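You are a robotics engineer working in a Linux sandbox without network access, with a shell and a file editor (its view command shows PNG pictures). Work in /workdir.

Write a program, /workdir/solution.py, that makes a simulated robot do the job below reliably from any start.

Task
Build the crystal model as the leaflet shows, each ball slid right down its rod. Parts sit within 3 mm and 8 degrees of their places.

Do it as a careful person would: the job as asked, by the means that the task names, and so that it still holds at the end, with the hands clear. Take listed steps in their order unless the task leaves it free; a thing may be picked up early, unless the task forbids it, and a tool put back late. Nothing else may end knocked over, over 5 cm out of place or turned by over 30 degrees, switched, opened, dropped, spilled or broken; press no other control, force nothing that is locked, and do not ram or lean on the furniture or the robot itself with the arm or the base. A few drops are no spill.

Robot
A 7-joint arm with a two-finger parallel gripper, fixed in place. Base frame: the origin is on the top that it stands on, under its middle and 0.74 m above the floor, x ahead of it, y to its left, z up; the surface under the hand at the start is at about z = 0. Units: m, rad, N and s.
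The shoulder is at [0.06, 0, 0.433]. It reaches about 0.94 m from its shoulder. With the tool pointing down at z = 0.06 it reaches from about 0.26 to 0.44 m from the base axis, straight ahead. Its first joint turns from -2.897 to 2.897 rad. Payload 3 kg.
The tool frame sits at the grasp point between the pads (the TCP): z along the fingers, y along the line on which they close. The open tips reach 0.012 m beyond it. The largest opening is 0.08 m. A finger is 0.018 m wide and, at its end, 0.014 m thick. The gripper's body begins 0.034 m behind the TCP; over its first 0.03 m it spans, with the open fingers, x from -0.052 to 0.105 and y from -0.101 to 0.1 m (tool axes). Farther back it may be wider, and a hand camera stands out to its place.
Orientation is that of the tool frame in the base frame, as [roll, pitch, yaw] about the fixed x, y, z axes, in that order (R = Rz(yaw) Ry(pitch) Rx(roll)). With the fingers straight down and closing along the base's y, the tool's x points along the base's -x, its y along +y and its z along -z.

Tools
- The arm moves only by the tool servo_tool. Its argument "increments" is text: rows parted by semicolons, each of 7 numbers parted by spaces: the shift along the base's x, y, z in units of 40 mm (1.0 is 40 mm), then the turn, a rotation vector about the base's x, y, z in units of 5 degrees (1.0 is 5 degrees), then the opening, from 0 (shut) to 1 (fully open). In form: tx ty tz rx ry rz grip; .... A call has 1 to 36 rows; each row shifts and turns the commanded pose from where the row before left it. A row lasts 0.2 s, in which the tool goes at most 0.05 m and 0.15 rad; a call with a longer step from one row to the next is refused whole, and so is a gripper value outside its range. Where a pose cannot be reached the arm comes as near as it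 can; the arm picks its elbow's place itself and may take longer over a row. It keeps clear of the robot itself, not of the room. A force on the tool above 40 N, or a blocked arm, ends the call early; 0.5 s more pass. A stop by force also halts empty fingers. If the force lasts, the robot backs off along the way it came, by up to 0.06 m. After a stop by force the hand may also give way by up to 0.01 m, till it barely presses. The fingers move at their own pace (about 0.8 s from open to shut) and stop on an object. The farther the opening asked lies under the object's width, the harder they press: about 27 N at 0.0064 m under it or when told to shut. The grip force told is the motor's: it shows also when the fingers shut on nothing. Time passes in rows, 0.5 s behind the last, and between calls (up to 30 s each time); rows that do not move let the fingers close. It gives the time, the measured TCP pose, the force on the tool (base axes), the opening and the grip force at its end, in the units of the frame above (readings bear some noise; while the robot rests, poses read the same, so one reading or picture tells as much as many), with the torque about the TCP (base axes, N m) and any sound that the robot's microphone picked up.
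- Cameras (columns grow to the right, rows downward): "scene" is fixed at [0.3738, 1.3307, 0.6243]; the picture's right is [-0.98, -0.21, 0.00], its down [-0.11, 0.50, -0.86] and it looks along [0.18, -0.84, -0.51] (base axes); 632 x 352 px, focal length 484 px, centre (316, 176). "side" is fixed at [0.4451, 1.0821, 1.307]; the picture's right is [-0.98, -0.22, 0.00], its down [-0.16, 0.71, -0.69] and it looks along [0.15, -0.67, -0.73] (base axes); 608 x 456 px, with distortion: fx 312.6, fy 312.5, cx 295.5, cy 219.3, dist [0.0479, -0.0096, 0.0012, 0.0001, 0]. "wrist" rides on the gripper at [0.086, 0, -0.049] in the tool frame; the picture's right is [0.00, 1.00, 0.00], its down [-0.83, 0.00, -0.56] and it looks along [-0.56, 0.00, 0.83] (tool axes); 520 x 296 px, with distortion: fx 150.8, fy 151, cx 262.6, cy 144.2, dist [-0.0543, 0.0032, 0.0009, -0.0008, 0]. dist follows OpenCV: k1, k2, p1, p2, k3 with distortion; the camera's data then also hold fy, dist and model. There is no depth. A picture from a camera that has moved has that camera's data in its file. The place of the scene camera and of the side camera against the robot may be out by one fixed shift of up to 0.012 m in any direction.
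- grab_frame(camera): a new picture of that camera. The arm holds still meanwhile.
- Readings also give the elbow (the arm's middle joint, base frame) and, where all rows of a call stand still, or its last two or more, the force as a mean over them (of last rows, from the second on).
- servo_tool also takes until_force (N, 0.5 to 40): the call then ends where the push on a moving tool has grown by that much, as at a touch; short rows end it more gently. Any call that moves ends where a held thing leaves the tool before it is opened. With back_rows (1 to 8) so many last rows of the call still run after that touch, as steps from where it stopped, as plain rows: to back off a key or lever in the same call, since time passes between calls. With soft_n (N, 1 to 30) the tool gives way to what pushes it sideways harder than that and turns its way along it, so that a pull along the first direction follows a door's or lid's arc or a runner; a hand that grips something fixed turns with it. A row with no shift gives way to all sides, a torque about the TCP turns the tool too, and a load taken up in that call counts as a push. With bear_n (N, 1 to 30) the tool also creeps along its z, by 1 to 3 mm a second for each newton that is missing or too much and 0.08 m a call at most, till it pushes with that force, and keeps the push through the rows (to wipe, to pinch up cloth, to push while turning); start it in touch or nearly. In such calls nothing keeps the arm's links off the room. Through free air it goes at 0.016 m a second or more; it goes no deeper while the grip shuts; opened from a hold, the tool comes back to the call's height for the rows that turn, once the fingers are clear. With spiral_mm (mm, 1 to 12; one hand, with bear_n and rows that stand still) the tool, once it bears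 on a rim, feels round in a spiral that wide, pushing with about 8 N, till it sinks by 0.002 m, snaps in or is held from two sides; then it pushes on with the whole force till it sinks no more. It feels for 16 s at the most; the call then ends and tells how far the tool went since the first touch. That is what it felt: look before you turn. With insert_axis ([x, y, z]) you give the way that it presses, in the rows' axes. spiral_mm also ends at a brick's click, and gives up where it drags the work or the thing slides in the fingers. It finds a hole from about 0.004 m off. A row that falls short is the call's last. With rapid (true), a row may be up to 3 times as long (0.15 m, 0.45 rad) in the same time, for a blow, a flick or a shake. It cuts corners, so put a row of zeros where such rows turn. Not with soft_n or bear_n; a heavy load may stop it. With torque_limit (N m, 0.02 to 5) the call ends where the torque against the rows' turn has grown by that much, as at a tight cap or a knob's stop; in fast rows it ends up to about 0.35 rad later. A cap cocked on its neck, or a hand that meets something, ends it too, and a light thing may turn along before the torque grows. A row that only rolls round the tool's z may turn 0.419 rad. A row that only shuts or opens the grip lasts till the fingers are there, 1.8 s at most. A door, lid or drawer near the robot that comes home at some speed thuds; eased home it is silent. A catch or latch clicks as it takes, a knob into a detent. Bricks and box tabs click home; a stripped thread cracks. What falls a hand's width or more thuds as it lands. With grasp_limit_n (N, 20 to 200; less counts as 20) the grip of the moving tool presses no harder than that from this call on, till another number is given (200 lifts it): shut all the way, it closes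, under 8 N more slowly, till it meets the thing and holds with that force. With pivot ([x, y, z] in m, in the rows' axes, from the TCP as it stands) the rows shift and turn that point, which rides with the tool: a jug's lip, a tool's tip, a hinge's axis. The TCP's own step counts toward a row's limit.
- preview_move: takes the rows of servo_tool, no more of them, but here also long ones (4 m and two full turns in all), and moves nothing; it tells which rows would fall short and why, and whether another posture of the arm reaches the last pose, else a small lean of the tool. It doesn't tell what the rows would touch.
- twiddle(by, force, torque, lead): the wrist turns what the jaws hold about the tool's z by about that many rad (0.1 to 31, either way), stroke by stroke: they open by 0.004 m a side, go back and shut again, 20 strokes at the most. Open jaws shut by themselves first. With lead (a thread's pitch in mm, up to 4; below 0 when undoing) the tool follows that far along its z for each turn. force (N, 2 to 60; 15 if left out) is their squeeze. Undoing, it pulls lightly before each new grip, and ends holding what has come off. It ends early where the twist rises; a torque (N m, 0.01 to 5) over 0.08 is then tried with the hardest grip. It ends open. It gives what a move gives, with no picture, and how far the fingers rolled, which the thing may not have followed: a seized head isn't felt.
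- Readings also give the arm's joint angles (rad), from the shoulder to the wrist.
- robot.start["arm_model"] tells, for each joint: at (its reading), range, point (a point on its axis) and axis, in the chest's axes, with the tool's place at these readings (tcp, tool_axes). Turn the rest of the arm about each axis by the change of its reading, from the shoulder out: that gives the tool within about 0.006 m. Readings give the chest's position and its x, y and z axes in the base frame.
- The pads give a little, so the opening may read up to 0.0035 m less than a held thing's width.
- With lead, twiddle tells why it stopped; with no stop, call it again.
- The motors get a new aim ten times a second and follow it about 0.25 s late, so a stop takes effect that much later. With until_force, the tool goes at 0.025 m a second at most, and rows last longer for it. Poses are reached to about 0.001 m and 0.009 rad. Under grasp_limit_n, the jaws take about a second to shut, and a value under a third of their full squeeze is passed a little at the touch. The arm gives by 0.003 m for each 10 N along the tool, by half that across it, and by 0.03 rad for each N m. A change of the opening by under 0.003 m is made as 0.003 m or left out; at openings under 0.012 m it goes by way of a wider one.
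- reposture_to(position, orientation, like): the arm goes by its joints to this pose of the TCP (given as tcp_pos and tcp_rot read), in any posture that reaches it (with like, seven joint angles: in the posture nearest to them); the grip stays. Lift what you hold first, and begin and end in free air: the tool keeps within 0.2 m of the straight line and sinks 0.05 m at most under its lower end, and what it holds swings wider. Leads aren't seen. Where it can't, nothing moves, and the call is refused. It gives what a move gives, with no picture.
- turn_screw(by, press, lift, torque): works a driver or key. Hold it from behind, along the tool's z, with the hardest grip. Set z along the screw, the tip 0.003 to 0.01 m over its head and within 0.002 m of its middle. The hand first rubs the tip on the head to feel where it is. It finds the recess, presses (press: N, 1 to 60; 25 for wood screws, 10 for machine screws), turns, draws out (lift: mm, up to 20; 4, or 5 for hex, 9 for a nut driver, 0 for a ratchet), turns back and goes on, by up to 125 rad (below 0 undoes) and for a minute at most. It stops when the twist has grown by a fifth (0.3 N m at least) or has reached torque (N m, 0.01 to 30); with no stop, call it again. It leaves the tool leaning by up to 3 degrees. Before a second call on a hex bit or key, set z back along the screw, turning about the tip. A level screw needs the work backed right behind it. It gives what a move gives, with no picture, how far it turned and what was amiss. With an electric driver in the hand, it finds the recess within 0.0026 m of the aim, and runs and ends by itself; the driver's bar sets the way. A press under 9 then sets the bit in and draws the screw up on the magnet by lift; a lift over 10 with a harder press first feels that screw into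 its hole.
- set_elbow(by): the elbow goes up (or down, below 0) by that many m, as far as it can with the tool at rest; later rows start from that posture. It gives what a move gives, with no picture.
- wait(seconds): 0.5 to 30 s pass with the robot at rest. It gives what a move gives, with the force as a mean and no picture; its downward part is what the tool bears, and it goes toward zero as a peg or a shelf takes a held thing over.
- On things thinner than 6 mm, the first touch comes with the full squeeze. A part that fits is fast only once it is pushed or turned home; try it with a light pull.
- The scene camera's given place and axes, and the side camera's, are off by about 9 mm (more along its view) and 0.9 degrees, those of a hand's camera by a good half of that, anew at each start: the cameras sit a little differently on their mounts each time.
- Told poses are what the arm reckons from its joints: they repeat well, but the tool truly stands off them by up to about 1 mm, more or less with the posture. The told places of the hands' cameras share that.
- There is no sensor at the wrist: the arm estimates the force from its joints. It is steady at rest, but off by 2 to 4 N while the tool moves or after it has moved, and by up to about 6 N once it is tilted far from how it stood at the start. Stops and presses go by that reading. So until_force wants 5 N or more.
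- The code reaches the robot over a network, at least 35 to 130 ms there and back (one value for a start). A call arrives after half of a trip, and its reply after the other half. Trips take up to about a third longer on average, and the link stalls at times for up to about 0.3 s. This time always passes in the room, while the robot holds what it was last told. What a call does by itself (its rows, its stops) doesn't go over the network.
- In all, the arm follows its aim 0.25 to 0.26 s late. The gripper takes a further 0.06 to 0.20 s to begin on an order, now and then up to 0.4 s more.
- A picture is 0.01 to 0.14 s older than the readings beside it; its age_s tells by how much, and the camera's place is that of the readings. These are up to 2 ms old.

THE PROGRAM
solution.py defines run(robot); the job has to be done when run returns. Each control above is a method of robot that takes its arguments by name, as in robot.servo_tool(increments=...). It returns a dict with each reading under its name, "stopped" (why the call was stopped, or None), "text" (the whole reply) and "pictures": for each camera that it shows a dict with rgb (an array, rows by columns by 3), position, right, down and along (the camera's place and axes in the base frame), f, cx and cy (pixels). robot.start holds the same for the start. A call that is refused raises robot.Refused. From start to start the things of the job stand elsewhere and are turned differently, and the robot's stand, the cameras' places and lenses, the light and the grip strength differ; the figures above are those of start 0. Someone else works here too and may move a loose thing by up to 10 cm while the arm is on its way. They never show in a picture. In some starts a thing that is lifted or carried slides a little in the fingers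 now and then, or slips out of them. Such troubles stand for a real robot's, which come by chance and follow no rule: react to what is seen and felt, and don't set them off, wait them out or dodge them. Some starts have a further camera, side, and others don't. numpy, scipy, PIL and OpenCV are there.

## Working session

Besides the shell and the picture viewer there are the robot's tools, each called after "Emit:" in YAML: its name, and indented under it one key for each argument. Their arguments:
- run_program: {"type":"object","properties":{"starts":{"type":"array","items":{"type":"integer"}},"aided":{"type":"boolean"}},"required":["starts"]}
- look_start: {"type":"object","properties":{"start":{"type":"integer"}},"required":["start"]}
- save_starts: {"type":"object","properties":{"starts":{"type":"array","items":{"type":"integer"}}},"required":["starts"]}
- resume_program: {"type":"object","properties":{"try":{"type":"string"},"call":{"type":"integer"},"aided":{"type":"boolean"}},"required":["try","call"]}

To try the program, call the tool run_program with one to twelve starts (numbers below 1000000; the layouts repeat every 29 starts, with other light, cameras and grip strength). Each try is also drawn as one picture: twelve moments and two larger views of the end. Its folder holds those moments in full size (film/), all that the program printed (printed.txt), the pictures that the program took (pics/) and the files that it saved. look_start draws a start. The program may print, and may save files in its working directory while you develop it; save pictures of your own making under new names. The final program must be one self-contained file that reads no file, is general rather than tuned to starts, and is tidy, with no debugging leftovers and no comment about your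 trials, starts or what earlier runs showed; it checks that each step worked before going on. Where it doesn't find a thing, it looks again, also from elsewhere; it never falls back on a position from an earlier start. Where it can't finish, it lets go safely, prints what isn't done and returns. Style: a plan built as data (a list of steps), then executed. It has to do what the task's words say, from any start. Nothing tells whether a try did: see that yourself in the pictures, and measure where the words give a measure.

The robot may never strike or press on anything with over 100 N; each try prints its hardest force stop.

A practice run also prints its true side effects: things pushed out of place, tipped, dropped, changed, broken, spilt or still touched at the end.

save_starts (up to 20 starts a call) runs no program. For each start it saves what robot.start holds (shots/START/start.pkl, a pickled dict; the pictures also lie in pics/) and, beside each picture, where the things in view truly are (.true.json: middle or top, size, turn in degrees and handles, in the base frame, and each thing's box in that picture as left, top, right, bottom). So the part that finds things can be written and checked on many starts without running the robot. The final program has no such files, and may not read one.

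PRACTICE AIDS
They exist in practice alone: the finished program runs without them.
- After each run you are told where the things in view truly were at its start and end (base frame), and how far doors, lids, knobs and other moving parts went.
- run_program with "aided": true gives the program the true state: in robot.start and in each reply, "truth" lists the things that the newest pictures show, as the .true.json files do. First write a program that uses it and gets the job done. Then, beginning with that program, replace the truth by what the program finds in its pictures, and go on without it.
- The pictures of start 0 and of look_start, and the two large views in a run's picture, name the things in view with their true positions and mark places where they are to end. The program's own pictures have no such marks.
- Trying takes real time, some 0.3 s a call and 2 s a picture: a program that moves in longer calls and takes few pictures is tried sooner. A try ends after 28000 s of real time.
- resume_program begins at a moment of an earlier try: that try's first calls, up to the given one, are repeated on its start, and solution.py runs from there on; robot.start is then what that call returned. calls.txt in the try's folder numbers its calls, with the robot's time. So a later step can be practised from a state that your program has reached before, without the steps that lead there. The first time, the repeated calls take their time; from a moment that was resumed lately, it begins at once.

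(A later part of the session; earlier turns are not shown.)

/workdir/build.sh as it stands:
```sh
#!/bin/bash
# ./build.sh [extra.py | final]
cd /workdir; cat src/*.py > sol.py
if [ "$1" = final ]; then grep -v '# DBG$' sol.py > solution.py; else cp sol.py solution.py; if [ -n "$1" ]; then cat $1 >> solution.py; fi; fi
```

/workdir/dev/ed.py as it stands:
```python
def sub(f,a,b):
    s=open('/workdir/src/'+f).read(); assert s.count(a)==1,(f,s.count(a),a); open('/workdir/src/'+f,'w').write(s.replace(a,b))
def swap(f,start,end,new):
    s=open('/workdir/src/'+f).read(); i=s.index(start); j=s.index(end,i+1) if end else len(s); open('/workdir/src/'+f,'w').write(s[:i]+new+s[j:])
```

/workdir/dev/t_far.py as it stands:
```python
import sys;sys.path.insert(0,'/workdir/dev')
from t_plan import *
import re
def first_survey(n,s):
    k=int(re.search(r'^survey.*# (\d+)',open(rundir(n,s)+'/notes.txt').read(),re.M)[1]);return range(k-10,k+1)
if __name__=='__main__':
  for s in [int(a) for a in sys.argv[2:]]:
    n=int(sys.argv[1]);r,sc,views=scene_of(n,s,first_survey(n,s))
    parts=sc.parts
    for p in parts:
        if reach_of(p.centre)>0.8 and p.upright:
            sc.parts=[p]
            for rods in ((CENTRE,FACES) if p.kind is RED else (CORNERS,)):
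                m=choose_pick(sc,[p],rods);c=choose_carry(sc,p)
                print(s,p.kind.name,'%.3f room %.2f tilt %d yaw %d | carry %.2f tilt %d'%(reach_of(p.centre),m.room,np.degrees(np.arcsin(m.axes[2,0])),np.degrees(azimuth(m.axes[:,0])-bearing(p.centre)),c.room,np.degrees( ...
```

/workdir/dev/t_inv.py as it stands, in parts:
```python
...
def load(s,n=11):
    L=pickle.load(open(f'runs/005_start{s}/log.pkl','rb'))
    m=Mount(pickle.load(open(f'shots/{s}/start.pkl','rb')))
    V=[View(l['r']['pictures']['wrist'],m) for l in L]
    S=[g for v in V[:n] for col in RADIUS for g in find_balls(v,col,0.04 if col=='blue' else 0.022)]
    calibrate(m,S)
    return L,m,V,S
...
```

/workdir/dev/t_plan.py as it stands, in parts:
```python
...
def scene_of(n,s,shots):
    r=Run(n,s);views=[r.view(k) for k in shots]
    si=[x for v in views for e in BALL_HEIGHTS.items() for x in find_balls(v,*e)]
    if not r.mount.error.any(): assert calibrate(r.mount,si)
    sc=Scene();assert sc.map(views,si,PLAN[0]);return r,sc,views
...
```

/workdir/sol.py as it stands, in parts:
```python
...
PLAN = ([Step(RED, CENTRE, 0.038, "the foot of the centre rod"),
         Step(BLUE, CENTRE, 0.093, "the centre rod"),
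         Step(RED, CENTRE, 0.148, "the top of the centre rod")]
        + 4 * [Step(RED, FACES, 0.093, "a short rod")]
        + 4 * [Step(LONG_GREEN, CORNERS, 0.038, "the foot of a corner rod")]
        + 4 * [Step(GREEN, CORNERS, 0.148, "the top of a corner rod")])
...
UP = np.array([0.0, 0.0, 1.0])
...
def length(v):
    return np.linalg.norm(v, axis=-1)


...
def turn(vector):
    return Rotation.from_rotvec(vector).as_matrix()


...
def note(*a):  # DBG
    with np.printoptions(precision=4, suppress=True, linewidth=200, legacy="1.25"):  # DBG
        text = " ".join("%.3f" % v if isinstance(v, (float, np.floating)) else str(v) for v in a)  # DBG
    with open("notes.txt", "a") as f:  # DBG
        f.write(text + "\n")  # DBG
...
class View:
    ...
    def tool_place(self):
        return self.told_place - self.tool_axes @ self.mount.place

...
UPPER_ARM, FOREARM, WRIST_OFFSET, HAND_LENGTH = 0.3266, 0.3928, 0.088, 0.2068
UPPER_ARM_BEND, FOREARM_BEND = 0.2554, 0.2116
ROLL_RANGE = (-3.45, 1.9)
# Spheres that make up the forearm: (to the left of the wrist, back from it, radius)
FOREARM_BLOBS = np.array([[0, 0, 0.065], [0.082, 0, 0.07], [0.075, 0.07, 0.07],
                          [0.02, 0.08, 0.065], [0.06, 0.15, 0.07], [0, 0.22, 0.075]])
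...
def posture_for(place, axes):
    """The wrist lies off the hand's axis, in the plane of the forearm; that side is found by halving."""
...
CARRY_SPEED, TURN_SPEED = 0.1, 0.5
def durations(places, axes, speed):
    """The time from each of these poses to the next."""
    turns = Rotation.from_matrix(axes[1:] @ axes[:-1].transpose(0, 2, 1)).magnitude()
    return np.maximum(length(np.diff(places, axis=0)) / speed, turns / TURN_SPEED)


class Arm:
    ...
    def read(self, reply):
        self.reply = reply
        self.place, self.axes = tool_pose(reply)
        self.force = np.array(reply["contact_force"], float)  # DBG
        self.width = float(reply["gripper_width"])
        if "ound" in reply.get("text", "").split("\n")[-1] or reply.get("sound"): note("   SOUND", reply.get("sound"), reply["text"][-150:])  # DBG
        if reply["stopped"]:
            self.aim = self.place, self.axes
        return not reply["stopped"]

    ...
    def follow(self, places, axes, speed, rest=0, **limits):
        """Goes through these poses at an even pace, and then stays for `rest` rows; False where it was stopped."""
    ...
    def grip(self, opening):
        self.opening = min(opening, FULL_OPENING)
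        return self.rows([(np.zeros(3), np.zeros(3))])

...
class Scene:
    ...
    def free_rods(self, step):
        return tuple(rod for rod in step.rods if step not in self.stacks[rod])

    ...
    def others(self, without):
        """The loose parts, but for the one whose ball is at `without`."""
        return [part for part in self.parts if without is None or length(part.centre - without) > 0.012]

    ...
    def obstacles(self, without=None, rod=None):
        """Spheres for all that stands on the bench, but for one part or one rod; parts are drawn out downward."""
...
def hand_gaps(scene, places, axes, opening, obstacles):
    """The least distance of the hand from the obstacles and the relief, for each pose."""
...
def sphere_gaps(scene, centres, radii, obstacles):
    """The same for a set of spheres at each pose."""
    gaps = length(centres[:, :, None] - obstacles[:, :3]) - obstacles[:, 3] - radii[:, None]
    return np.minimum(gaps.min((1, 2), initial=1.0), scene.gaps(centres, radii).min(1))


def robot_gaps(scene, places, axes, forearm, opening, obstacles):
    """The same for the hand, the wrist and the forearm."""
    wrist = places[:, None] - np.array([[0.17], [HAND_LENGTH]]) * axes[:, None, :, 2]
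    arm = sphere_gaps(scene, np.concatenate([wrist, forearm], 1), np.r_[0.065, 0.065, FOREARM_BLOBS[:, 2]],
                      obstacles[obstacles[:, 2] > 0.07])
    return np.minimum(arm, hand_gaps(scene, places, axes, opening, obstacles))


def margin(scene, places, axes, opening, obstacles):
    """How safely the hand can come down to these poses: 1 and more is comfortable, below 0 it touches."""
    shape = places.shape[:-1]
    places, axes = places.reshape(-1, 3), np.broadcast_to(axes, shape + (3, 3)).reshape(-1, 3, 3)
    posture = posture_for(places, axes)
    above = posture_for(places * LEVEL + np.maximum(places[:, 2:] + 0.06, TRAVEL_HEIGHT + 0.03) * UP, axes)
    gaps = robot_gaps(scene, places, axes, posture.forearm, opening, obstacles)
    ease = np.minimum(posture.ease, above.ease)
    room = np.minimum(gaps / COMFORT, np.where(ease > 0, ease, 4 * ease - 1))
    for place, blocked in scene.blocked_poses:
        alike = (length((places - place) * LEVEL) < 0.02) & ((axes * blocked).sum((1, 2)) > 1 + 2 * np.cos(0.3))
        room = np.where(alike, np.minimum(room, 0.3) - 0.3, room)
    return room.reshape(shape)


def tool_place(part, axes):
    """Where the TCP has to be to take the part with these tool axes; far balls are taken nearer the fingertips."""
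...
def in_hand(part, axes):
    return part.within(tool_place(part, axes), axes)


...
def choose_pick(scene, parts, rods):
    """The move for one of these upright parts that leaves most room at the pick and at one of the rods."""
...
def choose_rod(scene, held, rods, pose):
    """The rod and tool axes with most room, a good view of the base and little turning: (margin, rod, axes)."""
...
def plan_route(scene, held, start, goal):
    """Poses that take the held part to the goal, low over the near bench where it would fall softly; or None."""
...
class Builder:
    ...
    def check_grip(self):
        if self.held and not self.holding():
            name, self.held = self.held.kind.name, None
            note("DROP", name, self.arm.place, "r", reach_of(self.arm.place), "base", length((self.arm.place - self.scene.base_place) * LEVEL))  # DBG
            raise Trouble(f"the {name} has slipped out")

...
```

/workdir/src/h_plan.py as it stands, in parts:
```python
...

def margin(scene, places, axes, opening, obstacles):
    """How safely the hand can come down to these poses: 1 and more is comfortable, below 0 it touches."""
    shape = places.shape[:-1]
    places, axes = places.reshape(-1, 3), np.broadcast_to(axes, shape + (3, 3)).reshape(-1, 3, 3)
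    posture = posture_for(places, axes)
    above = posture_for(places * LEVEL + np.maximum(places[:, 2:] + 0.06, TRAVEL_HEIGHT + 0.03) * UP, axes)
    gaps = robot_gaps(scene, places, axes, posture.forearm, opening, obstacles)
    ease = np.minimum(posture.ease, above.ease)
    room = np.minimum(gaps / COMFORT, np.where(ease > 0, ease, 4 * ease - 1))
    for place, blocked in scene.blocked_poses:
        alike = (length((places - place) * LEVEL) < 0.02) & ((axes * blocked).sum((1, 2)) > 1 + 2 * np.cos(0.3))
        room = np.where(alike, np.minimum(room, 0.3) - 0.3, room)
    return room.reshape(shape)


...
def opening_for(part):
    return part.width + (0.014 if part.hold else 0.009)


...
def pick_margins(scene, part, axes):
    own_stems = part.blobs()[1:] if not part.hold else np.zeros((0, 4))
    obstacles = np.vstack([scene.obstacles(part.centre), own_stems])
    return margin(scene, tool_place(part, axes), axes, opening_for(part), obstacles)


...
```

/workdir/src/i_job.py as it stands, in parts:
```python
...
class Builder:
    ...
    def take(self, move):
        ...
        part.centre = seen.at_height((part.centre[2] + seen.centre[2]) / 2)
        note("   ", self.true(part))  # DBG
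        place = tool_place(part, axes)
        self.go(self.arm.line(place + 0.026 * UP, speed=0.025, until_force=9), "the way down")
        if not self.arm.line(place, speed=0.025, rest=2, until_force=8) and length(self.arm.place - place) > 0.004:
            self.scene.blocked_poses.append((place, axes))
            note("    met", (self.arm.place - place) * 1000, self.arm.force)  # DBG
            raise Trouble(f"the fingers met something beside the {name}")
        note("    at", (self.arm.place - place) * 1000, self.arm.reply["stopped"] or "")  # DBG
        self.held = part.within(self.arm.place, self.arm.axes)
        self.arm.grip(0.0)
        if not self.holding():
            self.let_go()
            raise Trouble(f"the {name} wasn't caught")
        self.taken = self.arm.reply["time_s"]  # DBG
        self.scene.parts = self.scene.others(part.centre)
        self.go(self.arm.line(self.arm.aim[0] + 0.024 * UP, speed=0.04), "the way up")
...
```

Emit:
resume_program:
  try: "023_start135"
  call: 306
  aided: true

```text
start 135: the program ran to its end; ended at 453 s after 2 calls; force stops 0; side effects: cell high1 is still touched; cell base is still touched; picture: runs/024_start135/film.png
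truly, at the start (base frame, m): crystal model base middle [0.514, 0.406, 0.088], turned -139.0 degrees; long-stemmed green ball middle [0.824, 0.165, 0.063], turned 129.0 degrees; plain green ball middle [0.875, 0.206, 0.025], turned 129.0 degrees; long-stemmed green ball middle [0.787, 0.21, 0.063], turned 129.0 degrees; plain green ball middle [0.839, 0.252, 0.025], turned 129.0 degrees; long-stemmed green ball middle [0.751, 0.255, 0.063], turned 129.0 degrees; plain green ball middle [0.802, 0.297, 0.025], turned 129.0 degrees; long-stemmed green ball middle [0.715, 0.301, 0.063], turned 129.0 degrees; plain green ball middle [0.766, 0.342, 0.025], turned 129.0 degrees; red ball middle [0.457, 0.547, 0.021], turned 135.0 degrees; red ball middle [0.375, 0.629, 0.021], turned 135.0 degrees; red ball middle [0.273, 0.617, 0.013], turned 34.0 degrees; red ball middle [0.504, 0.593, 0.021], turned 135.0 degrees; red ball middle [0.463, 0.634, 0.021], turned 135.0 degrees; red ball middle [0.422, 0.675, 0.021], turned 135.0 degrees; two-stemmed blue ball middle [0.416, 0.588, 0.05], turned 135.0 degrees
truly, at the end (base frame, m): crystal model base middle [0.514, 0.406, 0.088], turned -139.0 degrees; long-stemmed green ball middle [0.508, 0.329, 0.076], turned 135.0 degrees; plain green ball middle [0.875, 0.206, 0.025], turned 129.0 degrees; long-stemmed green ball middle [0.592, 0.402, 0.076], turned 14.0 degrees; plain green ball middle [0.676, 0.259, 0.07], turned 88.0 degrees; long-stemmed green ball middle [0.437, 0.411, 0.076], turned 162.0 degrees; plain green ball middle [0.437, 0.412, 0.148], turned 128.0 degrees; long-stemmed green ball middle [0.52, 0.484, 0.076], turned 140.0 degrees; plain green ball middle [0.508, 0.329, 0.148], turned 147.0 degrees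; red ball middle [0.55, 0.365, 0.093], turned -177.0 degrees; red ball middle [0.472, 0.371, 0.093], turned 131.0 degrees; red ball middle [0.555, 0.443, 0.093], turned 4.0 degrees; red ball middle [0.514, 0.406, 0.038], turned 131.0 degrees; red ball middle [0.478, 0.448, 0.093], turned 136.0 degrees; red ball middle [0.513, 0.407, 0.148], turned 127.0 degrees; two-stemmed blue ball middle [0.514, 0.407, 0.093], turned 116.0 degrees
time_s: 452.8
tcp_pos: [0.6743, 0.2606, 0.0708]
tcp_rot: [-3.137, -0.525, -0.799]
contact_force: [0.5, -1.0, -0.4]
moment: [0.11, -0.17, 0.15]
gripper_width: 0.0345
gripper_force: 32.1
joint angles: [0.862, 0.993, -0.44, 1.723, -0.389, 0.415, -1.363]
elbow: [0.2852, 0.209, 0.543]
joints allow a turn about the tool's z of: [4.363, -2.618]
the forearm leant on something, up to 17 N
chest position: [0.0001, -0.0, 0.433]
chest axes: [[1.0, 0.0001, 0.0], [-0.0001, 1.0, 0.0], [0.0, 0.0, 1.0]]
stops so far: 1
stopped in row 10: the arm was blocked; the commanded pose is now the measured one
stopped stopped in row 10: the arm was blocked; the commanded pose is now the measured one
time_s 452.8
tcp_pos [0.6743, 0.2606, 0.0708]
tcp_rot [-3.137, -0.525, -0.799]
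contact_force [0.5, -1.0, -0.4]
moment [0.11, -0.17, 0.15]
gripper_width 0.0345
gripper_force 32.1
joint angles [0.862, 0.993, -0.44, 1.723, -0.389, 0.415, -1.363]
elbow [0.2852, 0.209, 0.543]
joints allow a turn about the tool's z of [4.363, -2.618]
the forearm leant on something, up to 17 N 
chest position [0.0001, -0.0, 0.433]
chest axes [[1.0, 0.0001, 0.0], [-0.0001, 1.0, 0.0], [0.0, 0.0, 1.0]]
stops so far 1
stopped in row 10 the arm was blocked; the commanded pose is now the measured one
```

```bash
cd /workdir && ./build.sh && mkdir -p /tmp/sm && cat > dev/t_fore.py <<'EOF'
import sys;sys.path.insert(0,'/workdir/dev')
from t_plan import *
import re,glob
st=pickle.load(open('/workdir/shots/19/start.pkl','rb'));M=st['arm_model']
J=M['joints'] if 'joints' in M else None
def fk(q):
    pts=[np.array(j['point'],float) for j in J];ax=[np.array(j['axis'],float) for j in J];tcp=np.array(M['tcp'],float)
    for i,j in enumerate(J):
        R=turn(ax[i]*(q[i]-j['at']));p=pts[i].copy()
        for k in range(i+1,7): pts[k]=p+R@(pts[k]-p);ax[k]=R@ax[k]
        tcp=p+R@(tcp-p)
    return np.array(pts)+[0,0,.433],np.array(ax),tcp+[0,0,.433]
if __name__=='__main__':
    print(M.keys())
    q=[0.862, 0.993, -0.44, 1.723, -0.389, 0.415, -1.363]
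    pts,ax,tcp=fk(q);print(pts,ax,tcp,sep='\n')
    place=np.array([0.6743, 0.2606, 0.0708]);axes=Rotation.from_euler('xyz',[-3.137, -0.525, -0.799]).as_matrix()
    P=posture_for(place,axes);print(P.joints);print(P.forearm)
    p0,a0,_=fk(P.joints);print(p0[4:6],a0[4:6])
    for sgn in (1,-1):
        real=pts[5]+FOREARM_BLOBS[:,:2]@np.stack([sgn*ax[5],-ax[4]]);print(real)
        for tip,r in (([0.508,0.329,0.174],0.002),([0.508,0.329,0.148],0.018)):
            print('real',length(real-tip)-FOREARM_BLOBS[:,2]-r,'nominal',length(P.forearm-tip)-FOREARM_BLOBS[:,2]-r)
    d=[]
    for f in glob.glob('/workdir/runs/02[123]_start*/notes.txt'):
        for l in open(f):
            m=re.search(r'route [\d.]+ .*joints \[(.*?)\]',l)
            if m: d.append([float(v) for v in m[1].split()])
    d=np.array(d);print(len(d),np.percentile(d[:,2],[0,2,10,25,50,75,90,98,100]))
EOF
python3 dev/t_fore.py
```

```text
dict_keys(['at', 'range', 'point', 'axis', 'slides', 'tcp', 'tool_axes'])Traceback (most recent call last):
  File "/workdir/dev/t_fore.py", line 16, in <module>
    pts,ax,tcp=fk(q);print(pts,ax,tcp,sep='\n')
               ~~^^^
  File "/workdir/dev/t_fore.py", line 7, in fk
    pts=[np.array(j['point'],float) for j in J];ax=[np.array(j['axis'],float) for j in J];tcp=np.array(M['tcp'],float)
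                                             ^
TypeError: 'NoneType' object is not iterable
```

```bash
cd /workdir && sed -i "s/^J=M.*/J=[dict(at=M['at'][i],point=M['point'][i],axis=M['axis'][i]) for i in range(7)]/" dev/t_fore.py && python3 dev/t_fore.py
```

```text
dict_keys(['at', 'range', 'point', 'axis', 'slides', 'tcp', 'tool_axes'])
[[0.06  0.    0.433]
 [0.06  0.    0.433]
 [0.232 0.201 0.606]
 [0.286 0.209 0.543]
 [0.551 0.262 0.259]
 [0.551 0.262 0.259]
 [0.64  0.295 0.157]]
[[ 0.     0.     1.   ]
 [-0.759  0.651  0.   ]
 [ 0.545  0.636  0.546]
 [-0.535  0.766 -0.357]
 [ 0.555  0.    -0.832]
 [-0.737  0.464 -0.491]
 [ 0.352 -0.357 -0.865]]
[0.675 0.26  0.071]
[ 0.458  0.928  0.     1.665 -0.984  0.607 -1.041]
[[0.574 0.254 0.272]
 [0.502 0.269 0.236]
 [0.475 0.251 0.299]
 [0.519 0.239 0.331]
 [0.451 0.23  0.374]
 [0.471 0.203 0.459]]
[[0.574 0.254 0.272]
 [0.574 0.254 0.272]] [[ 0.467  0.231 -0.853]
 [-0.882  0.182 -0.434]]
[[0.551 0.262 0.259]
 [0.491 0.3   0.218]
 [0.457 0.297 0.28 ]
 [0.492 0.272 0.315]
 [0.424 0.29  0.354]
 [0.429 0.262 0.442]]
real [ 0.049 -0.016  0.05   0.086  0.131  0.21 ] nominal [0.073 0.015 0.079 0.115 0.158 0.237]
real [ 0.053 -0.01   0.057  0.095  0.138  0.218] nominal [0.076 0.019 0.085 0.122 0.165 0.245]
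[[0.551 0.262 0.259]
 [0.612 0.224 0.299]
 [0.568 0.227 0.354]
 [0.522 0.253 0.335]
 [0.512 0.234 0.413]
 [0.429 0.262 0.442]]
real [0.049 0.121 0.143 0.112 0.185 0.21 ] nominal [0.073 0.015 0.079 0.115 0.158 0.237]
real [0.053 0.123 0.149 0.119 0.193 0.218] nominal [0.076 0.019 0.085 0.122 0.165 0.245]
447 [-1.07  -0.701 -0.384 -0.13   0.02   0.16   0.264  0.441  0.76 ]
```

```bash
cd /workdir && cat dev/ed.py; python3 - <<'EOF'
import re,glob,numpy as np
d=[]
for f in glob.glob('/workdir/runs/02[123]_start*/notes.txt'):
    for l in open(f):
        m=re.search(r'route [\d.]+ .*joints \[(.*?)\]',l)
        if m: d.append([float(v) for v in m[1].split()])
d=np.array(d);print(len(d),np.percentile(d[:,6],[0,1,2,5,10,25,50,75,90,98,100]))
EOF
grep -H "^DROP" runs/0{17,18,19,20,21,22,23}_start*/notes.txt | sed 's/runs.//;s/.notes.txt//' | cut -c1-120
```

```text
def sub(f,a,b):
    s=open('/workdir/src/'+f).read(); assert s.count(a)==1,(f,s.count(a),a); open('/workdir/src/'+f,'w').write(s.replace(a,b))
def swap(f,start,end,new):
    s=open('/workdir/src/'+f).read(); i=s.index(start); j=s.index(end,i+1) if end else len(s); open('/workdir/src/'+f,'w').write(s[:i]+new+s[j:])
447 [-1.24   -0.4724 -0.38   -0.307  -0.214  -0.06    0.01    0.06    0.104
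  0.2     0.47  ]
019_start24:DROP red ball [0.6339 0.2288 0.1363] r 0.618 base 0.155
019_start4:DROP plain green ball [0.6047 0.2748 0.0463] r 0.610 base 0.224
021_start0:DROP plain green ball [0.7387 0.3502 0.0508] r 0.764 base 0.192
021_start13:DROP red ball [0.3355 0.5305 0.1508] r 0.598 base 0.141
021_start24:DROP long-stemmed green ball [ 0.6215 -0.025   0.1655] r 0.562 base 0.143
022_start124:DROP red ball [0.6276 0.3642 0.0421] r 0.674 base 0.265
022_start128:DROP plain green ball [ 0.6675 -0.0894  0.1229] r 0.614 base 0.148
023_start131:DROP red ball [0.3931 0.4494 0.0876] r 0.559 base 0.140
023_start131:DROP red ball [0.4626 0.3381 0.161 ] r 0.526 base 0.078
023_start131:DROP red ball [0.4043 0.4338 0.1628] r 0.554 base 0.124
023_start141:DROP red ball [0.6975 0.1245 0.1347] r 0.650 base 0.150
023_start141:DROP plain green ball [ 0.7138 -0.2001  0.1031] r 0.684 base 0.184grep: runs/017_start*/notes.txt: No such file or directory
grep: runs/020_start*/notes.txt: No such file or directory
```

```bash
cd /workdir && cp sol.py /tmp/sol_before.py && python3 - <<'EOF'
import sys;sys.path.insert(0,'dev')
from ed import *
swap('h_plan.py','def robot_gaps','def margin','''def robot_gaps(scene, places, axes, forearm, opening, obstacles):
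    """The same for the hand, the wrist and the forearm, whose end swings round the hand as the elbow drifts."""
    wrist = places[:, None] - np.array([[0.17], [HAND_LENGTH]]) * axes[:, None, :, 2]
    swung = [places[:, None] + (forearm[:, 1:3] - places[:, None]) @ turn(drift * axes[..., 2]) for drift in DRIFTS]
    radii = np.r_[0.065, 0.065, FOREARM_BLOBS[:, 2], np.tile(FOREARM_BLOBS[1:3, 2], len(DRIFTS))]
    arm = sphere_gaps(scene, np.concatenate([wrist, forearm, *swung], 1), radii, obstacles[obstacles[:, 2] > 0.07])
    return np.minimum(arm, hand_gaps(scene, places, axes, opening, obstacles))


''')
sub('c_kin.py','ROLL_RANGE = (-3.45, 1.9)\n','ROLL_RANGE, DRIFTS = (-3.45, 1.9), (-0.45, 0.45)\n')
sub('d_arm.py','''        if reply["stopped"]:
            self.aim''','''        if "leant" in reply.get("text", "") or "touch" in reply.get("text", ""): note("   LEANT", [l for l in reply["text"].split("\\n") if "leant" in l or "touch" in l], reply["time_s"])  # DBG
        if reply["stopped"]:
            self.aim''')
EOF
./build.sh && cat > dev/t_cmp.py <<'EOF'
import sys;sys.path.insert(0,'/workdir/dev');sys.path.insert(0,'/tmp')
from t_far import *
import sol_before as old
def sim(sc,mod):
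    import copy;sc=copy.deepcopy(sc);out=[]
    sc.parts=[p for p in sc.parts]
    for step in PLAN:
        parts=[p for p in sc.parts if p.kind.name==step.kind.name and p.upright]
        if not parts: out.append('  -  ');sc.stacks[sc.free_rods(step)[0]].append(step);continue
        rods=sc.free_rods(step);m=mod.choose_pick(sc,parts,rods)
        held=in_hand(m.part,m.axes);sc.parts=sc.others(m.part.centre);pose=(tool_place(m.part,m.axes)+0.024*UP,m.axes)
        room,rod,axes=mod.choose_rod(sc,held,rods,pose)
        route=mod.plan_route(sc,held,pose,(sc.tip(rod)-axes@held.mouth+0.035*UP,axes))
        out.append('%.1f/%.1f/%s'%(m.room,room,'%.0f'%durations(*route,0.1).sum() if route else 'X'))
        sc.stacks[rod].append(step)
    return ' '.join(out)
for s in [int(a) for a in sys.argv[2:]]:
    n=int(sys.argv[1]);r,sc,views=scene_of(n,s,first_survey(n,s))
    print(s,'old',sim(sc,old));print(s,'new',sim(sc,sol),flush=True)
EOF
(python3 dev/t_cmp.py 23 135 132 141 142 143 > /tmp/c1.txt 2>&1 &  python3 dev/t_cmp.py 23 144 146 147 148 131 > /tmp/c2.txt 2>&1; wait); cat /tmp/c1.txt /tmp/c2.txt
```

```text
135 old 1.2/3.1/4 3.1/3.2/3 1.3/2.2/5 0.9/0.8/4 0.9/0.9/3 0.9/0.9/4 0.7/0.5/5 3.1/3.6/5 3.1/3.1/5 3.1/4.1/5 2.9/1.9/5 1.2/2.0/5 1.1/2.0/4 1.0/3.2/6 0.4/2.0/9
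135 new 1.2/3.1/4 3.1/3.2/3 1.3/2.1/5 0.9/0.8/4 0.9/0.9/3 0.9/0.9/5 0.7/0.5/5 3.1/3.6/5 3.1/3.1/5 3.1/4.1/5 2.9/1.9/5 0.8/2.0/4 0.8/2.2/5 0.9/3.3/6 0.3/2.0/7
132 old 0.9/2.3/5 3.1/3.2/5 0.9/2.4/3 0.9/0.9/2 0.5/0.5/4 0.5/0.9/5 0.2/0.2/11 3.2/2.4/4 3.2/3.4/5 3.2/3.9/5 3.1/2.0/5 1.7/2.3/4 1.7/3.4/5 1.6/2.1/5 1.0/2.7/7
132 new 0.9/2.3/5 3.1/3.2/5 0.8/2.0/3 0.9/0.9/2 0.6/0.9/4 0.2/0.2/11 -0.1/0.9/5 3.2/2.4/4 3.2/3.4/5 3.2/3.9/5 3.1/2.0/5 1.7/2.3/4 1.7/3.4/5 1.6/2.1/5 1.0/2.7/7
141 old 1.4/4.2/3 3.3/3.3/5 1.1/2.5/5 0.8/0.8/4 0.5/0.5/5 0.2/0.5/3   -   3.2/3.2/4 3.1/2.5/6 3.2/2.1/4 3.0/2.0/5 1.0/2.5/3 0.8/2.1/5 1.2/2.2/3 0.9/2.0/6
141 new 1.4/4.2/3 3.3/3.3/5 1.1/2.5/5 0.8/0.8/4 0.5/0.5/5 0.2/0.5/3   -   3.2/3.2/4 3.1/2.5/6 3.2/2.1/4 3.0/2.0/5 1.0/2.5/3 0.8/2.1/5 1.2/2.2/3 0.7/2.0/6
142 old 1.1/3.1/5 3.3/3.2/4 1.2/2.0/5 0.8/0.8/5 0.8/0.8/5 0.8/0.8/4 0.6/0.7/5 3.2/3.8/4 3.2/3.1/5 3.1/3.6/5 3.0/2.2/5 1.4/2.4/4 1.4/3.5/5 1.4/3.6/6 1.3/2.4/6
142 new 1.1/3.1/5 3.3/3.2/4 1.2/2.0/5 0.8/0.8/5 0.8/0.8/5 0.8/0.8/4 0.6/0.7/5 3.2/3.8/4 3.2/3.1/5 3.1/3.6/5 3.0/2.2/5 1.4/2.4/4 1.4/3.5/5 1.4/3.6/6 1.3/2.4/6
143 old 1.1/3.0/4 3.2/3.2/4 1.0/2.1/5 0.8/0.8/4 0.8/0.7/4 0.6/0.7/6 0.5/0.7/5 3.2/3.2/4 3.1/3.6/4 3.1/2.7/6 3.2/3.2/8 1.3/2.2/3 1.3/2.0/5 1.3/3.6/4 1.3/3.5/5
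143 new 1.1/3.0/4 3.2/3.2/4 1.0/2.1/5 0.8/0.8/4 0.8/0.7/4 0.6/0.7/6 0.5/0.7/5 3.2/3.2/4 3.1/3.6/4 3.1/2.7/6 3.2/3.2/8 1.3/2.2/3 1.3/2.0/5 1.3/3.6/3 1.3/3.5/5
144 old 1.1/3.1/3 3.3/3.2/3 1.1/2.0/4 0.8/0.8/2 0.8/0.8/6 0.8/0.8/4 0.6/0.6/5 3.1/3.4/5 3.0/2.8/4 3.0/2.0/5 3.0/3.3/8 1.3/2.3/4 1.3/3.4/4 1.3/2.0/5 1.3/3.2/11
144 new 1.1/3.1/3 3.3/3.2/3 1.1/2.0/4 0.8/0.8/2 0.8/0.8/6 0.8/0.8/4 0.6/0.6/5 3.1/3.4/5 3.0/2.8/4 3.0/2.0/5 3.0/3.3/8 1.3/2.3/4 1.3/3.4/4 1.3/2.0/5 1.3/3.2/11
146 old 1.2/3.2/5 3.1/3.3/4 1.1/2.3/4 0.9/0.9/3 0.9/0.9/5 0.9/0.9/4 0.6/0.6/5 3.1/3.2/4 3.3/3.2/4 3.2/3.6/4 3.1/2.7/6 1.4/2.0/3 1.4/3.6/4 1.3/2.9/6 1.3/2.0/6
146 new 1.0/3.7/5 3.1/3.3/4 1.1/2.3/4 0.9/0.9/3 0.9/0.9/5 0.9/0.9/4 0.6/0.6/5 3.1/3.2/4 3.3/3.2/4 3.2/3.6/4 3.1/2.7/6 1.4/2.0/3 1.4/3.6/4 1.3/2.9/6 1.3/2.0/6
147 old 1.0/3.0/3 3.3/3.2/3 0.8/2.0/5 0.9/0.8/4 0.4/0.6/3 0.2/0.9/6   -   3.1/3.4/5 3.0/2.4/4 3.0/3.2/5 3.0/3.3/7 1.5/2.1/4 1.4/3.3/5 1.4/3.4/5 1.4/3.2/8
147 new 1.0/3.0/3 3.3/3.2/3 0.8/2.0/5 0.9/0.8/4 0.4/0.6/3 0.1/0.5/6   -   3.1/3.4/5 3.0/2.4/4 3.0/3.2/5 3.0/3.3/7 1.5/2.1/4 1.4/3.3/5 1.4/3.4/5 1.4/3.2/8
148 old 1.1/3.2/5 3.2/3.3/4 1.0/2.1/3 0.8/0.8/2 0.8/0.8/6 0.8/0.8/4 0.5/0.5/6 3.1/3.5/4 3.1/2.2/5 3.2/3.8/5 3.3/2.7/5 1.4/3.3/3 1.4/2.6/6 1.4/2.0/4 1.4/2.1/3
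148 new 1.1/3.2/5 3.2/3.3/4 1.0/2.1/3 0.8/0.8/2 0.8/0.8/4 0.7/0.8/5 0.5/0.5/6 3.1/3.5/4 3.1/2.2/5 3.2/3.8/5 3.3/2.7/5 1.4/3.3/3 1.4/2.6/6 1.4/2.0/5 1.4/2.1/3
131 old 1.1/2.5/4 3.1/3.2/4 1.2/2.2/5 0.8/0.8/3 0.8/0.8/4 0.8/0.7/5 0.8/0.8/7 3.3/3.5/5 3.1/3.1/5 3.1/4.1/5 2.8/2.0/5 1.3/2.4/3 0.9/2.0/5 1.1/3.2/5 0.5/2.9/6
131 new 1.1/2.5/4 3.1/3.2/4 1.2/2.5/5 0.8/0.8/3 0.8/0.8/5 0.8/0.7/5 0.6/0.8/5 3.3/3.5/5 3.1/3.1/5 3.1/4.1/5 2.8/2.0/5 1.3/2.4/3 0.7/2.1/5 1.1/3.2/5 0.4/3.1/6
```

```bash
cd /workdir && python3 - <<'EOF'
import sys;sys.path.insert(0,'dev')
from ed import *
swap('h_plan.py','def robot_gaps','def margin','''def robot_gaps(scene, places, axes, forearm, opening, obstacles, drifts=DRIFTS):
    """The same for the hand, the wrist and the forearm, whose end swings round the hand as the elbow drifts."""
    wrist = places[:, None] - np.array([[0.17], [HAND_LENGTH]]) * axes[:, None, :, 2]
    swung = [places[:, None] + (forearm[:, 1:3] - places[:, None]) @ turn(drift * axes[..., 2]) for drift in drifts]
    radii = np.r_[0.065, 0.065, FOREARM_BLOBS[:, 2], np.tile(FOREARM_BLOBS[1:3, 2], len(drifts))]
    arm = sphere_gaps(scene, np.concatenate([wrist, forearm, *swung], 1), radii, obstacles[obstacles[:, 2] > 0.07])
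    return np.minimum(arm, hand_gaps(scene, places, axes, opening, obstacles))


''')
sub('h_plan.py','def margin(scene, places, axes, opening, obstacles):','def margin(scene, places, axes, opening, obstacles, drifts=DRIFTS):')
sub('h_plan.py','gaps = robot_gaps(scene, places, axes, posture.forearm, opening, obstacles)','gaps = robot_gaps(scene, places, axes, posture.forearm, opening, obstacles, drifts)')
sub('h_plan.py','return margin(scene, tool_place(part, axes), axes, opening_for(part), obstacles)','return margin(scene, tool_place(part, axes), axes, opening_for(part), obstacles, drifts=())')
sub('c_kin.py','ROLL_RANGE, DRIFTS = (-3.45, 1.9), (-0.45, 0.45)\n','ROLL_RANGE = (-3.45, 1.9)\n# While a part is carried, the arm picks its elbow\'s place itself; the wrist goes round the hand by up to this much.\nDRIFTS = (-0.45, 0.45)\n')
sub('i_job.py','''note("    at", (self.arm.place - place) * 1000, self.arm.reply["stopped"] or "")''','''note("    at", (self.arm.place - place) * 1000, self.arm.reply["stopped"] or "", "dq", np.round(np.array(self.arm.reply.get("joint angles", np.zeros(7))) - posture_for(place, axes).joints, 2))''')
EOF
./build.sh; python3 dev/t_cmp.py 23 135 132; cat src/e_parts.py
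```

```text
135 old 1.2/3.1/4 3.1/3.2/3 1.3/2.2/5 0.9/0.8/4 0.9/0.9/3 0.9/0.9/4 0.7/0.5/5 3.1/3.6/5 3.1/3.1/5 3.1/4.1/5 2.9/1.9/5 1.2/2.0/5 1.1/2.0/4 1.0/3.2/6 0.4/2.0/9
135 new 1.2/3.1/4 3.1/3.2/3 1.3/2.2/5 0.9/0.8/4 0.9/0.9/3 0.9/0.9/4 0.7/0.5/5 3.1/3.6/5 3.1/3.1/5 3.1/4.1/5 2.9/1.9/5 1.2/2.0/5 1.1/2.0/4 1.0/3.2/6 0.4/2.0/7
132 old 0.9/2.3/5 3.1/3.2/5 0.9/2.4/3 0.9/0.9/2 0.5/0.5/4 0.5/0.9/5 0.2/0.2/11 3.2/2.4/4 3.2/3.4/5 3.2/3.9/5 3.1/2.0/5 1.7/2.3/4 1.7/3.4/5 1.6/2.1/5 1.0/2.7/7
132 new 0.9/2.3/5 3.1/3.2/5 0.9/2.4/3 0.9/0.9/2 0.5/0.5/4 0.5/0.9/5 0.2/0.2/11 3.2/2.4/4 3.2/3.4/5 3.2/3.9/5 3.1/2.0/5 1.7/2.3/4 1.7/3.4/5 1.6/2.1/5 1.0/2.7/7


# ---------------------------------------------------------------- parts in several pictures

@dataclass(eq=False)
class Part:
    """`axis` runs along the bore toward the upper end (None while unknown); the pads take it `hold` along that."""
    kind: Kind
    centre: np.ndarray
    axis: np.ndarray
    hold: float = 0.0

    @property
    def upright(self):
        return self.axis is not None and self.axis[2] > np.cos(np.radians(12 if self.kind.stemmed else 20))

    @property
    def mouth(self):
        return self.centre - self.kind.below * self.axis

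    @property
    def grip_point(self):
        return self.centre + self.hold * self.axis if self.hold else self.centre

    @property
    def width(self):
        return 2 * (STEM_RADIUS if self.hold else self.kind.radius)

    def moved(self, place, axes):
        """This part, given in a frame at (place, axes), in the outer frame."""
        return replace(self, centre=place + axes @ self.centre, axis=None if self.axis is None else axes @ self.axis)

    def within(self, place, axes):
        return self.moved(-place @ axes, axes.T)

    def blobs(self):
        """Spheres (x, y, z, radius) that make up the part."""
        blobs = [[*self.centre, self.kind.radius]]
        if self.kind.stemmed and self.axis is not None:
            for along in np.linspace(-self.kind.below + 0.003, self.kind.above - 0.003, 14):
                blobs.append([*(self.centre + along * self.axis), STEM_RADIUS + 0.001])
        return np.array(blobs)


def triangulate(sightings):
    """The centre that fits the sightings' directions and sizes best."""
    matrix, target = np.zeros((3, 3)), np.zeros(3)
    for seen in sightings:
        along = np.outer(seen.ray, seen.ray)
        weight = (np.eye(3) - along + along * seen.angle ** 2) * (seen.support * seen.angle) ** 2
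        matrix, target = matrix + weight, target + weight @ seen.centre
    return np.linalg.solve(matrix, target)


def group_sightings(sightings, tolerance):
    """Sorts sightings into groups that show the same ball from different places."""
    def backing(point, colour):
        miss = length(np.cross(point - eyes, rays))
        near = [k for k in np.argsort(-miss) if miss[k] < tolerance and free[k] and sightings[k].colour == colour]
        return list({id(sightings[k].view): k for k in near}.values())

    eyes, rays = np.array([s.view.place for s in sightings]), np.array([s.ray for s in sightings])
    seeds = [(k, s.at_height(z)) for k, s in enumerate(sightings)
             for z in ((0.019, 0.046) if s.colour == "blue" else (0.019,))]
    free, groups = np.ones(len(sightings), bool), []
    while free.any():
        group = max((backing(point, sightings[k].colour) for k, point in seeds if free[k]),
                    key=lambda members: sum(sightings[k].support for k in members))
        if len(group) < 2:
            break
        group = max(group, backing(triangulate([sightings[k] for k in group]), sightings[group[0]].colour), key=len)
        free[group] = False
        groups.append([sightings[k] for k in group])
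    return groups


def locate_ball(views, colour, centre):
    """Refines the centre of a ball that is about there; gives it with the views' total support."""
    for tolerance in (0.012, 0.004):
        sightings = [sight(view, centre, colour) for view in views]
        group = [seen for seen in sightings if seen and seen.fits(centre, tolerance)]
        centre = triangulate(group) if group else centre
    return centre, sum(seen.support for seen in group)


def locate_balls(views, sightings):
    """Colours and centres of the balls on the bench that several views agree on, the surest first."""
    guesses = [(group[0].colour, triangulate(group)) for group in group_sightings(sightings, 0.006)]
    guesses += [(seen.colour, seen.centre) for seen in sightings if seen.colour == "blue" and seen.support > 0.55]
    found = []
    for colour, guess in guesses:
        others = np.array([other for _, _, other in found]).reshape(-1, 3)
        if length(others - guess).min(initial=1) > 0.015:
            centre, support = locate_ball(views, colour, guess)
            if support > 1.6 and 0.006 < centre[2] < 0.06 and length(others - centre).min(initial=1) > 0.015:
                found.append((support, colour, centre))
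    note("   support", [(c[0], round(float(s), 1)) for s, c, _ in found])  # DBG
    return [ball[1:] for ball in sorted(found, key=lambda ball: -ball[0])]


def calibrate(mount, sightings):
    """Finds the error of the camera's mount from plain colour balls seen from several poses."""
    sightings = [s for s in sightings if s.support > 0.6 and s.colour != "blue"]
    for tolerance in (0.02, 0.008):
        groups = [g for g in group_sightings(sightings, tolerance) if len(g) > 2]
        if len(groups) < 4:
            return False
        seen = [s for g in groups for s in g]
        ball = np.array([k for k, g in enumerate(groups) for _ in g])
        places, axes = np.array([s.view.told_place for s in seen]), np.array([s.view.told_axes for s in seen])
        first, second = across(np.array([s.axis for s in seen]))
        angles, radii = np.array([s.angle for s in seen]), np.array([RADIUS[s.colour] for s in seen])
        on_tray = np.array([TRAY_TOP + (RED if g[0].colour == "red" else GREEN).below for g in groups])

        def misfit(x):
            centres = x[6:].reshape(-1, 3)
            c = (np.einsum("nij,ni->nj", axes, centres[ball] - places) - x[:3]) @ turn(x[3:6])
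            pixels = np.array([dot(unit(c), first), dot(unit(c), second), radii / length(c) - np.sin(angles)])
            return np.concatenate([pixels.ravel() * seen[0].view.f / 0.2, (centres[:, 2] - on_tray) / 0.0008,
                                   x[:6] / np.repeat([0.02, 0.05], 3)])

        x = np.concatenate([mount.error] + [triangulate(g) for g in groups])
        for loss in ("soft_l1", "cauchy"):
            x = least_squares(misfit, x, loss=loss, x_scale="jac", max_nfev=60).x
        mount.error = x[:6]
    return True


def directions(about, spread, step):
    """Directions within `spread` of `about`, some `step` apart."""
    count = int(4 * np.pi / step ** 2 * (1 - np.cos(spread)) / 2) + 1
    k = np.arange(count)
    z = 1 - (1 - np.cos(spread)) * k / count
    a, b = across(about)
    around = k[:, None] * np.pi * (3 - 5 ** 0.5)
    return z[:, None] * about + np.sqrt(1 - z * z)[:, None] * (np.cos(around) * a + np.sin(around) * b)


def mouth_match(view, kind, centre, axes):
    """How well the picture shows the bore's mouth, if it lay along each of these axes; NaN where hidden."""
    mouth, around = (centre + kind.above * axes)[:, None], circle(axes, 16)
    eye = unit(view.place - mouth)
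    facing = dot(eye, axes[:, None])
    if kind.stemmed:
        outer, inner, end = (view.sample(view.shade, mouth + radius * around)
                             for radius in (STEM_RADIUS + 0.0006, STEM_RADIUS - 0.0006, 0.005))
        hole = view.sample(view.shade, mouth - 0.0007 * axes[:, None] + 0.002 * around)
        match = np.minimum(np.abs(outer - inner), 0.3) + 0.6 * np.clip(end - hole, -0.3, 0.3)
    else:
        # The dark spot is what shows of the bore through the countersink.
        rim = COUNTERSINK_DEPTH * (eye / np.maximum(facing, 0.3)[..., None] - axes[:, None]) + BORE_RADIUS * around
        rim = mouth + rim * np.minimum(1, COUNTERSINK_RADIUS / length(rim))[..., None]
        out = 1.2 * view.pixel(centre) * unit(np.cross(np.roll(rim, -1, 1) - np.roll(rim, 1, 1), eye))
        match = np.clip(view.sample(view.chroma, rim + out) - view.sample(view.chroma, rim - out), -1, 1)
    visible = facing > (0.2 if kind.stemmed else 0.35 + 70 * view.pixel(centre))
    return np.where((visible & view.frames(mouth))[:, 0], match.mean(1), np.nan)


def stem_match(views, kind, centre, axes, blobs=()):
    """For stems along each of these axes: the share of the ball that they hide as they should, less the rest."""
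    channel = list(RADIUS).index(kind.colour)
    root = np.sqrt(kind.radius ** 2 - STEM_RADIUS ** 2)
    grid = np.stack(np.meshgrid(*2 * [np.linspace(-1, 1, 21)]), -1).reshape(-1, 2)
    grid = grid[length(grid) <= 1]
    score = np.zeros(len(axes))
    for view in views:
        eye, pixel = unit(view.place - centre), view.pixel(centre)
        disc = (kind.radius - 1.2 * pixel) * grid @ np.array(across(eye))
        disc = disc[view.shows(centre + disc + 0.7 * kind.radius * eye, blobs)]
        light = view.sample(view.light, centre + disc)
        grey = np.clip((0.52 - light[:, channel] / (light.sum(-1) + 1e-4)) / 0.1, -1, 1)
        for stems in (axes, -axes) if kind.reversible else (axes,):
            side, facing = unit(np.cross(stems, eye)), (stems @ eye)[:, None]
            x, y = np.cross(eye, side) @ disc.T, np.abs(side @ disc.T)
            arc, slant = np.sqrt(np.maximum(STEM_RADIUS ** 2 - y * y, 0)), np.sqrt(1.0001 - facing ** 2)
            inside = np.minimum(STEM_RADIUS - y, x - root * slant + facing * arc)
            inside = np.minimum(inside, kind.above * slant + facing * arc - x)
            score += (np.clip(0.5 + inside / pixel, 0, 1) * (facing > -0.3)) @ grey / len(grid)
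    return score / max(len(views), 1)


def stem_outline(views, kind, centre, axes, blobs):
    """How clearly stems along each of these axes stand out, on both sides, as grey bars on what lies behind."""
    along = np.linspace(kind.radius + 0.005, kind.above - 0.004, 8)
    along = np.concatenate([along, -along]) if kind.reversible else along
    points, blobs = centre + along[:, None] * axes[:, None], np.vstack([blobs, [*centre, kind.radius]])
    total = count = 0
    for view in views:
        side, blur = unit(np.cross(axes[:, None], points - view.place)), view.pixel(centre)
        offsets = np.array([-1, 1])[:, None] * [STEM_RADIUS + 1.2 * blur, max(0.7 * STEM_RADIUS - 0.7 * blur, 0)]
        tints = np.log(view.sample(view.rgb, points + offsets[..., None, None, None] * side) + 10)
        steps = length(tints[:, 0] - tints[:, 1]).min(0) * (np.ptp(tints[:, 1].mean(0), axis=-1) < 0.2)
        clear = view.shows(points, blobs)
        total, count = total + np.minimum(steps, 0.25) * clear, count + clear
    scores = total / (count + 0.5)
    return 0.5 * scores.mean(1) + 0.5 * np.percentile(scores, 25, axis=1)


def stem_signs(views, kind, centre, axes, blobs):
    return 3 * stem_match(views, kind, centre, axes, blobs) + stem_outline(views, kind, centre, axes, blobs)


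def nearest_views(views, centre, blobs=()):
    return sorted((view for view in views if view.shows(centre, blobs)), key=lambda v: length(v.place - centre))[:6]


def standing_stem(colour, centre, views):
    """The stemmed part that stands upright with its ball here, or None."""
    kind = {"blue": BLUE, "green": LONG_GREEN}.get(colour)
    if kind and centre[2] > kind.below - 0.004:
        axes = np.vstack([UP, directions(UP, np.radians(110), 0.3)])
        match = stem_match(nearest_views(views, centre), kind, centre, axes)
        note("   ss", colour, centre, match[0], match.max())  # DBG
        if match[0] > max(0.03, 0.7 * match.max()):
            return Part(kind, centre, UP)
    return None


def identify(colour, centre, views, blobs):
    """Tells which kind of part a ball belongs to, and how its bore lies."""
    views = nearest_views(views, centre, blobs)
    plain, stemmed = {"red": (RED, None), "green": (GREEN, LONG_GREEN), "blue": (None, BLUE)}[colour]
    if not views:
        return Part(plain or stemmed, centre, None)
    axes = directions(UP, np.radians(110), 0.07)
    if plain:
        holes = np.array([mouth_match(view, plain, centre, sign * axes) for view in views for sign in (1, -1)])
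        holes = np.nansum(holes, 0) / (np.isfinite(holes).sum(0) + 1)
        bore = axes[np.argmax(holes)] * np.sign(axes[np.argmax(holes), 2])
        note("   id", colour, centre, len(views), "hole", holes.max(), holes[:12].max(), np.degrees(np.arccos(bore[2])))  # DBG
        if holes.max() > 0.25 and bore[2] > np.cos(np.radians(15)):
            return Part(plain, centre, UP)
    if stemmed:
        match = stem_signs(views, stemmed, centre, axes, blobs)
        note("   st", colour, centre, len(views), "stem", match.max(), axes[np.argmax(match)])  # DBG
        if not plain or match.max() > 0.16:
            axes = directions(axes[np.argmax(match)], 0.2, 0.02)
            axis = axes[np.argmax(stem_signs(views, stemmed, centre, axes, blobs))]
            return Part(stemmed, centre, axis if plain else axis * np.sign(axis[2]))
    return Part(plain, centre, bore if holes.max() > 0.2 else None)


def examine(view, held):
    """Measures anew a part that is in the hand (tool frame); None where its ball isn't seen."""
    kind, steps = held.kind, (0.02 + 0.8 * held.hold) * np.linspace(-1, 1, 41)
    shifts = np.stack(np.meshgrid(steps, steps[16:25] if held.hold else 0, steps), -1).reshape(-1, 3)
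    centres = view.tool_place + (held.centre + shifts) @ view.tool_axes.T
    score = ball_cover(view, centres, kind.colour) * view.frames(centres) - 4 * length(shifts * [1, 2, 1])
    seen = sight(view, centres[np.argmax(score)], kind.colour, 5.0)
    if not seen or length(centres - seen.centre).min() > 0.004:
        return None
    before = held.moved(view.tool_place, view.tool_axes)
    now = replace(before, centre=seen.centre)
    if held.hold:
        now.hold = length(before.grip_point - now.centre)
        if length(np.cross(now.centre - before.centre, before.axis)) > 0.0018:
            now.axis = unit(before.grip_point - now.centre)
    if now.axis is not None and (held.hold or not kind.stemmed):
        now.axis = bore_axis(view, now)
    return now.within(view.tool_place, view.tool_axes)


def bore_axis(view, part):
    """The bore's direction in a close view: the part's own, unless the mouth is clearly seen elsewhere."""
    kind, about = part.kind, part.axis
    if kind.stemmed:
        closing = view.tool_axes[:, 1]
        if abs((part.centre - view.tool_place) @ closing) < 0.003:
            about = unit(about - (about @ closing) * closing)
        axes = turn(np.arange(-0.008, 0.008, 0.0002)[:, None] / kind.above * closing) @ about
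    else:
        axes = directions(about, 0.7, 0.025)
    match = np.nan_to_num(mouth_match(view, kind, part.centre, axes))
    if match.max() < (0.28 if kind.stemmed else 0.45):
        note("   no mouth", match.max())  # DBG
        return about
    near = length(axes - axes[np.argmax(match)]) * kind.above < 0.003
    axis = unit(np.maximum(match - 0.8 * match.max(), 0) * near @ axes)
    note("     mouth", match.max(), np.degrees((axis - about) @ view.tool_axes)[:2].round(1))  # DBG
    return axis if length(axis - about) > (0.035 if kind.stemmed else 0.07) else about
```

```bash
cd /workdir && cat > dev/p_drop.py <<'EOF'


# ---- probe: the fingers are opened during a carry
PLAN = [PLAN[0], PLAN[1], PLAN[7]]
_carry = Builder.carry
_dropped = set()


def carry_and_drop(self, place, axes):
    name = self.held.kind.name
    if self.held.kind.stemmed and name not in _dropped:
        _dropped.add(name)
        rng = np.random.default_rng(int(abs(self.arm.place[0]) * 1e6))
        route = plan_route(self.scene, self.held, self.arm.aim, (place, axes))
        if route:
            times = np.r_[0, np.cumsum(durations(*route, CARRY_SPEED))]
            k = max(2, np.searchsorted(times, times[-1] * rng.uniform(0.15, 0.8)))
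            self.arm.follow(route[0][:k], route[1][:k], CARRY_SPEED)
            self.arm.opening = 0.03
            self.arm.follow(route[0][k:k + 2], route[1][k:k + 2], CARRY_SPEED, rest=3)
            self.arm.grip(0.0)
            note("FORCED")
            self.check_grip()
    return _carry(self, place, axes)


Builder.carry = carry_and_drop
EOF
./build.sh dev/p_drop.py; grep -n "TROUBLE\|DROP\|^shift\|^pick\|^survey" runs/021_start24/notes.txt | cut -c1-160 | sed -n 8,22p
```

```text
122:shift red ball [0.7521 0.4341 0.0207] [0. 0. 1.] 0.000 0.606 [0.587  0.3369 0.    ] [-21. -21.]
132:pick red ball [0.5883 0.3365 0.014 ] r 0.626 room 0.797 tilt 5.000 t 278.600
153:shift red ball [0.6524 0.519  0.015 ] [-0.7154  0.6906  0.1057] 0.000 -0.366 [0.619  0.3689 0.    ] [-21. -21.]
154:TROUBLE the way down was blocked stopped in row 32: the force on the tool changed by as much as was asked; the commanded pose now lies on the row's line, as
171:survey [-0.0043 -0.0015 -0.0025  0.001   0.0048 -0.0009] [-0.001   0.0005 -0.0004] llllppr?pp 2 # 74
174:shift red ball [0.6525 0.5193 0.0149] None 0.000 -0.347 [0.587  0.4329 0.    ] [49. 49.]
183:shift red ball [0.586  0.4323 0.0146] [-0.9094  0.3672  0.1953] 0.000 0.874 [0.619  0.2729 0.    ] [-16. -16.]
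193:shift red ball [0.6193 0.2729 0.0147] [0.9569 0.2037 0.2071] 0.000 0.730 [0.587  0.2409 0.    ] [-21.  49.]
204:pick red ball [0.589  0.2449 0.0141] r 0.583 room 0.751 tilt 10.000 t 668.400
223:pick long-stemmed green ball [ 0.6995 -0.264   0.0256] r 0.692 room 3.001 tilt 15.000 t 702.300
241:pick long-stemmed green ball [ 0.7001 -0.2058  0.0254] r 0.672 room 3.055 tilt 15.000 t 731.700
259:pick long-stemmed green ball [ 0.7004 -0.1479  0.0252] r 0.657 room 3.027 tilt 15.000 t 758.500
277:pick long-stemmed green ball [ 0.7009 -0.0898  0.0251] r 0.647 room 3.041 tilt 15.000 t 787.800
283:DROP long-stemmed green ball [ 0.6215 -0.025   0.1655] r 0.562 base 0.143
284:TROUBLE the long-stemmed green ball has slipped out stopped in row 16: the held thing left the tool; the commanded pose is now the measured one 0.000 806.30
```

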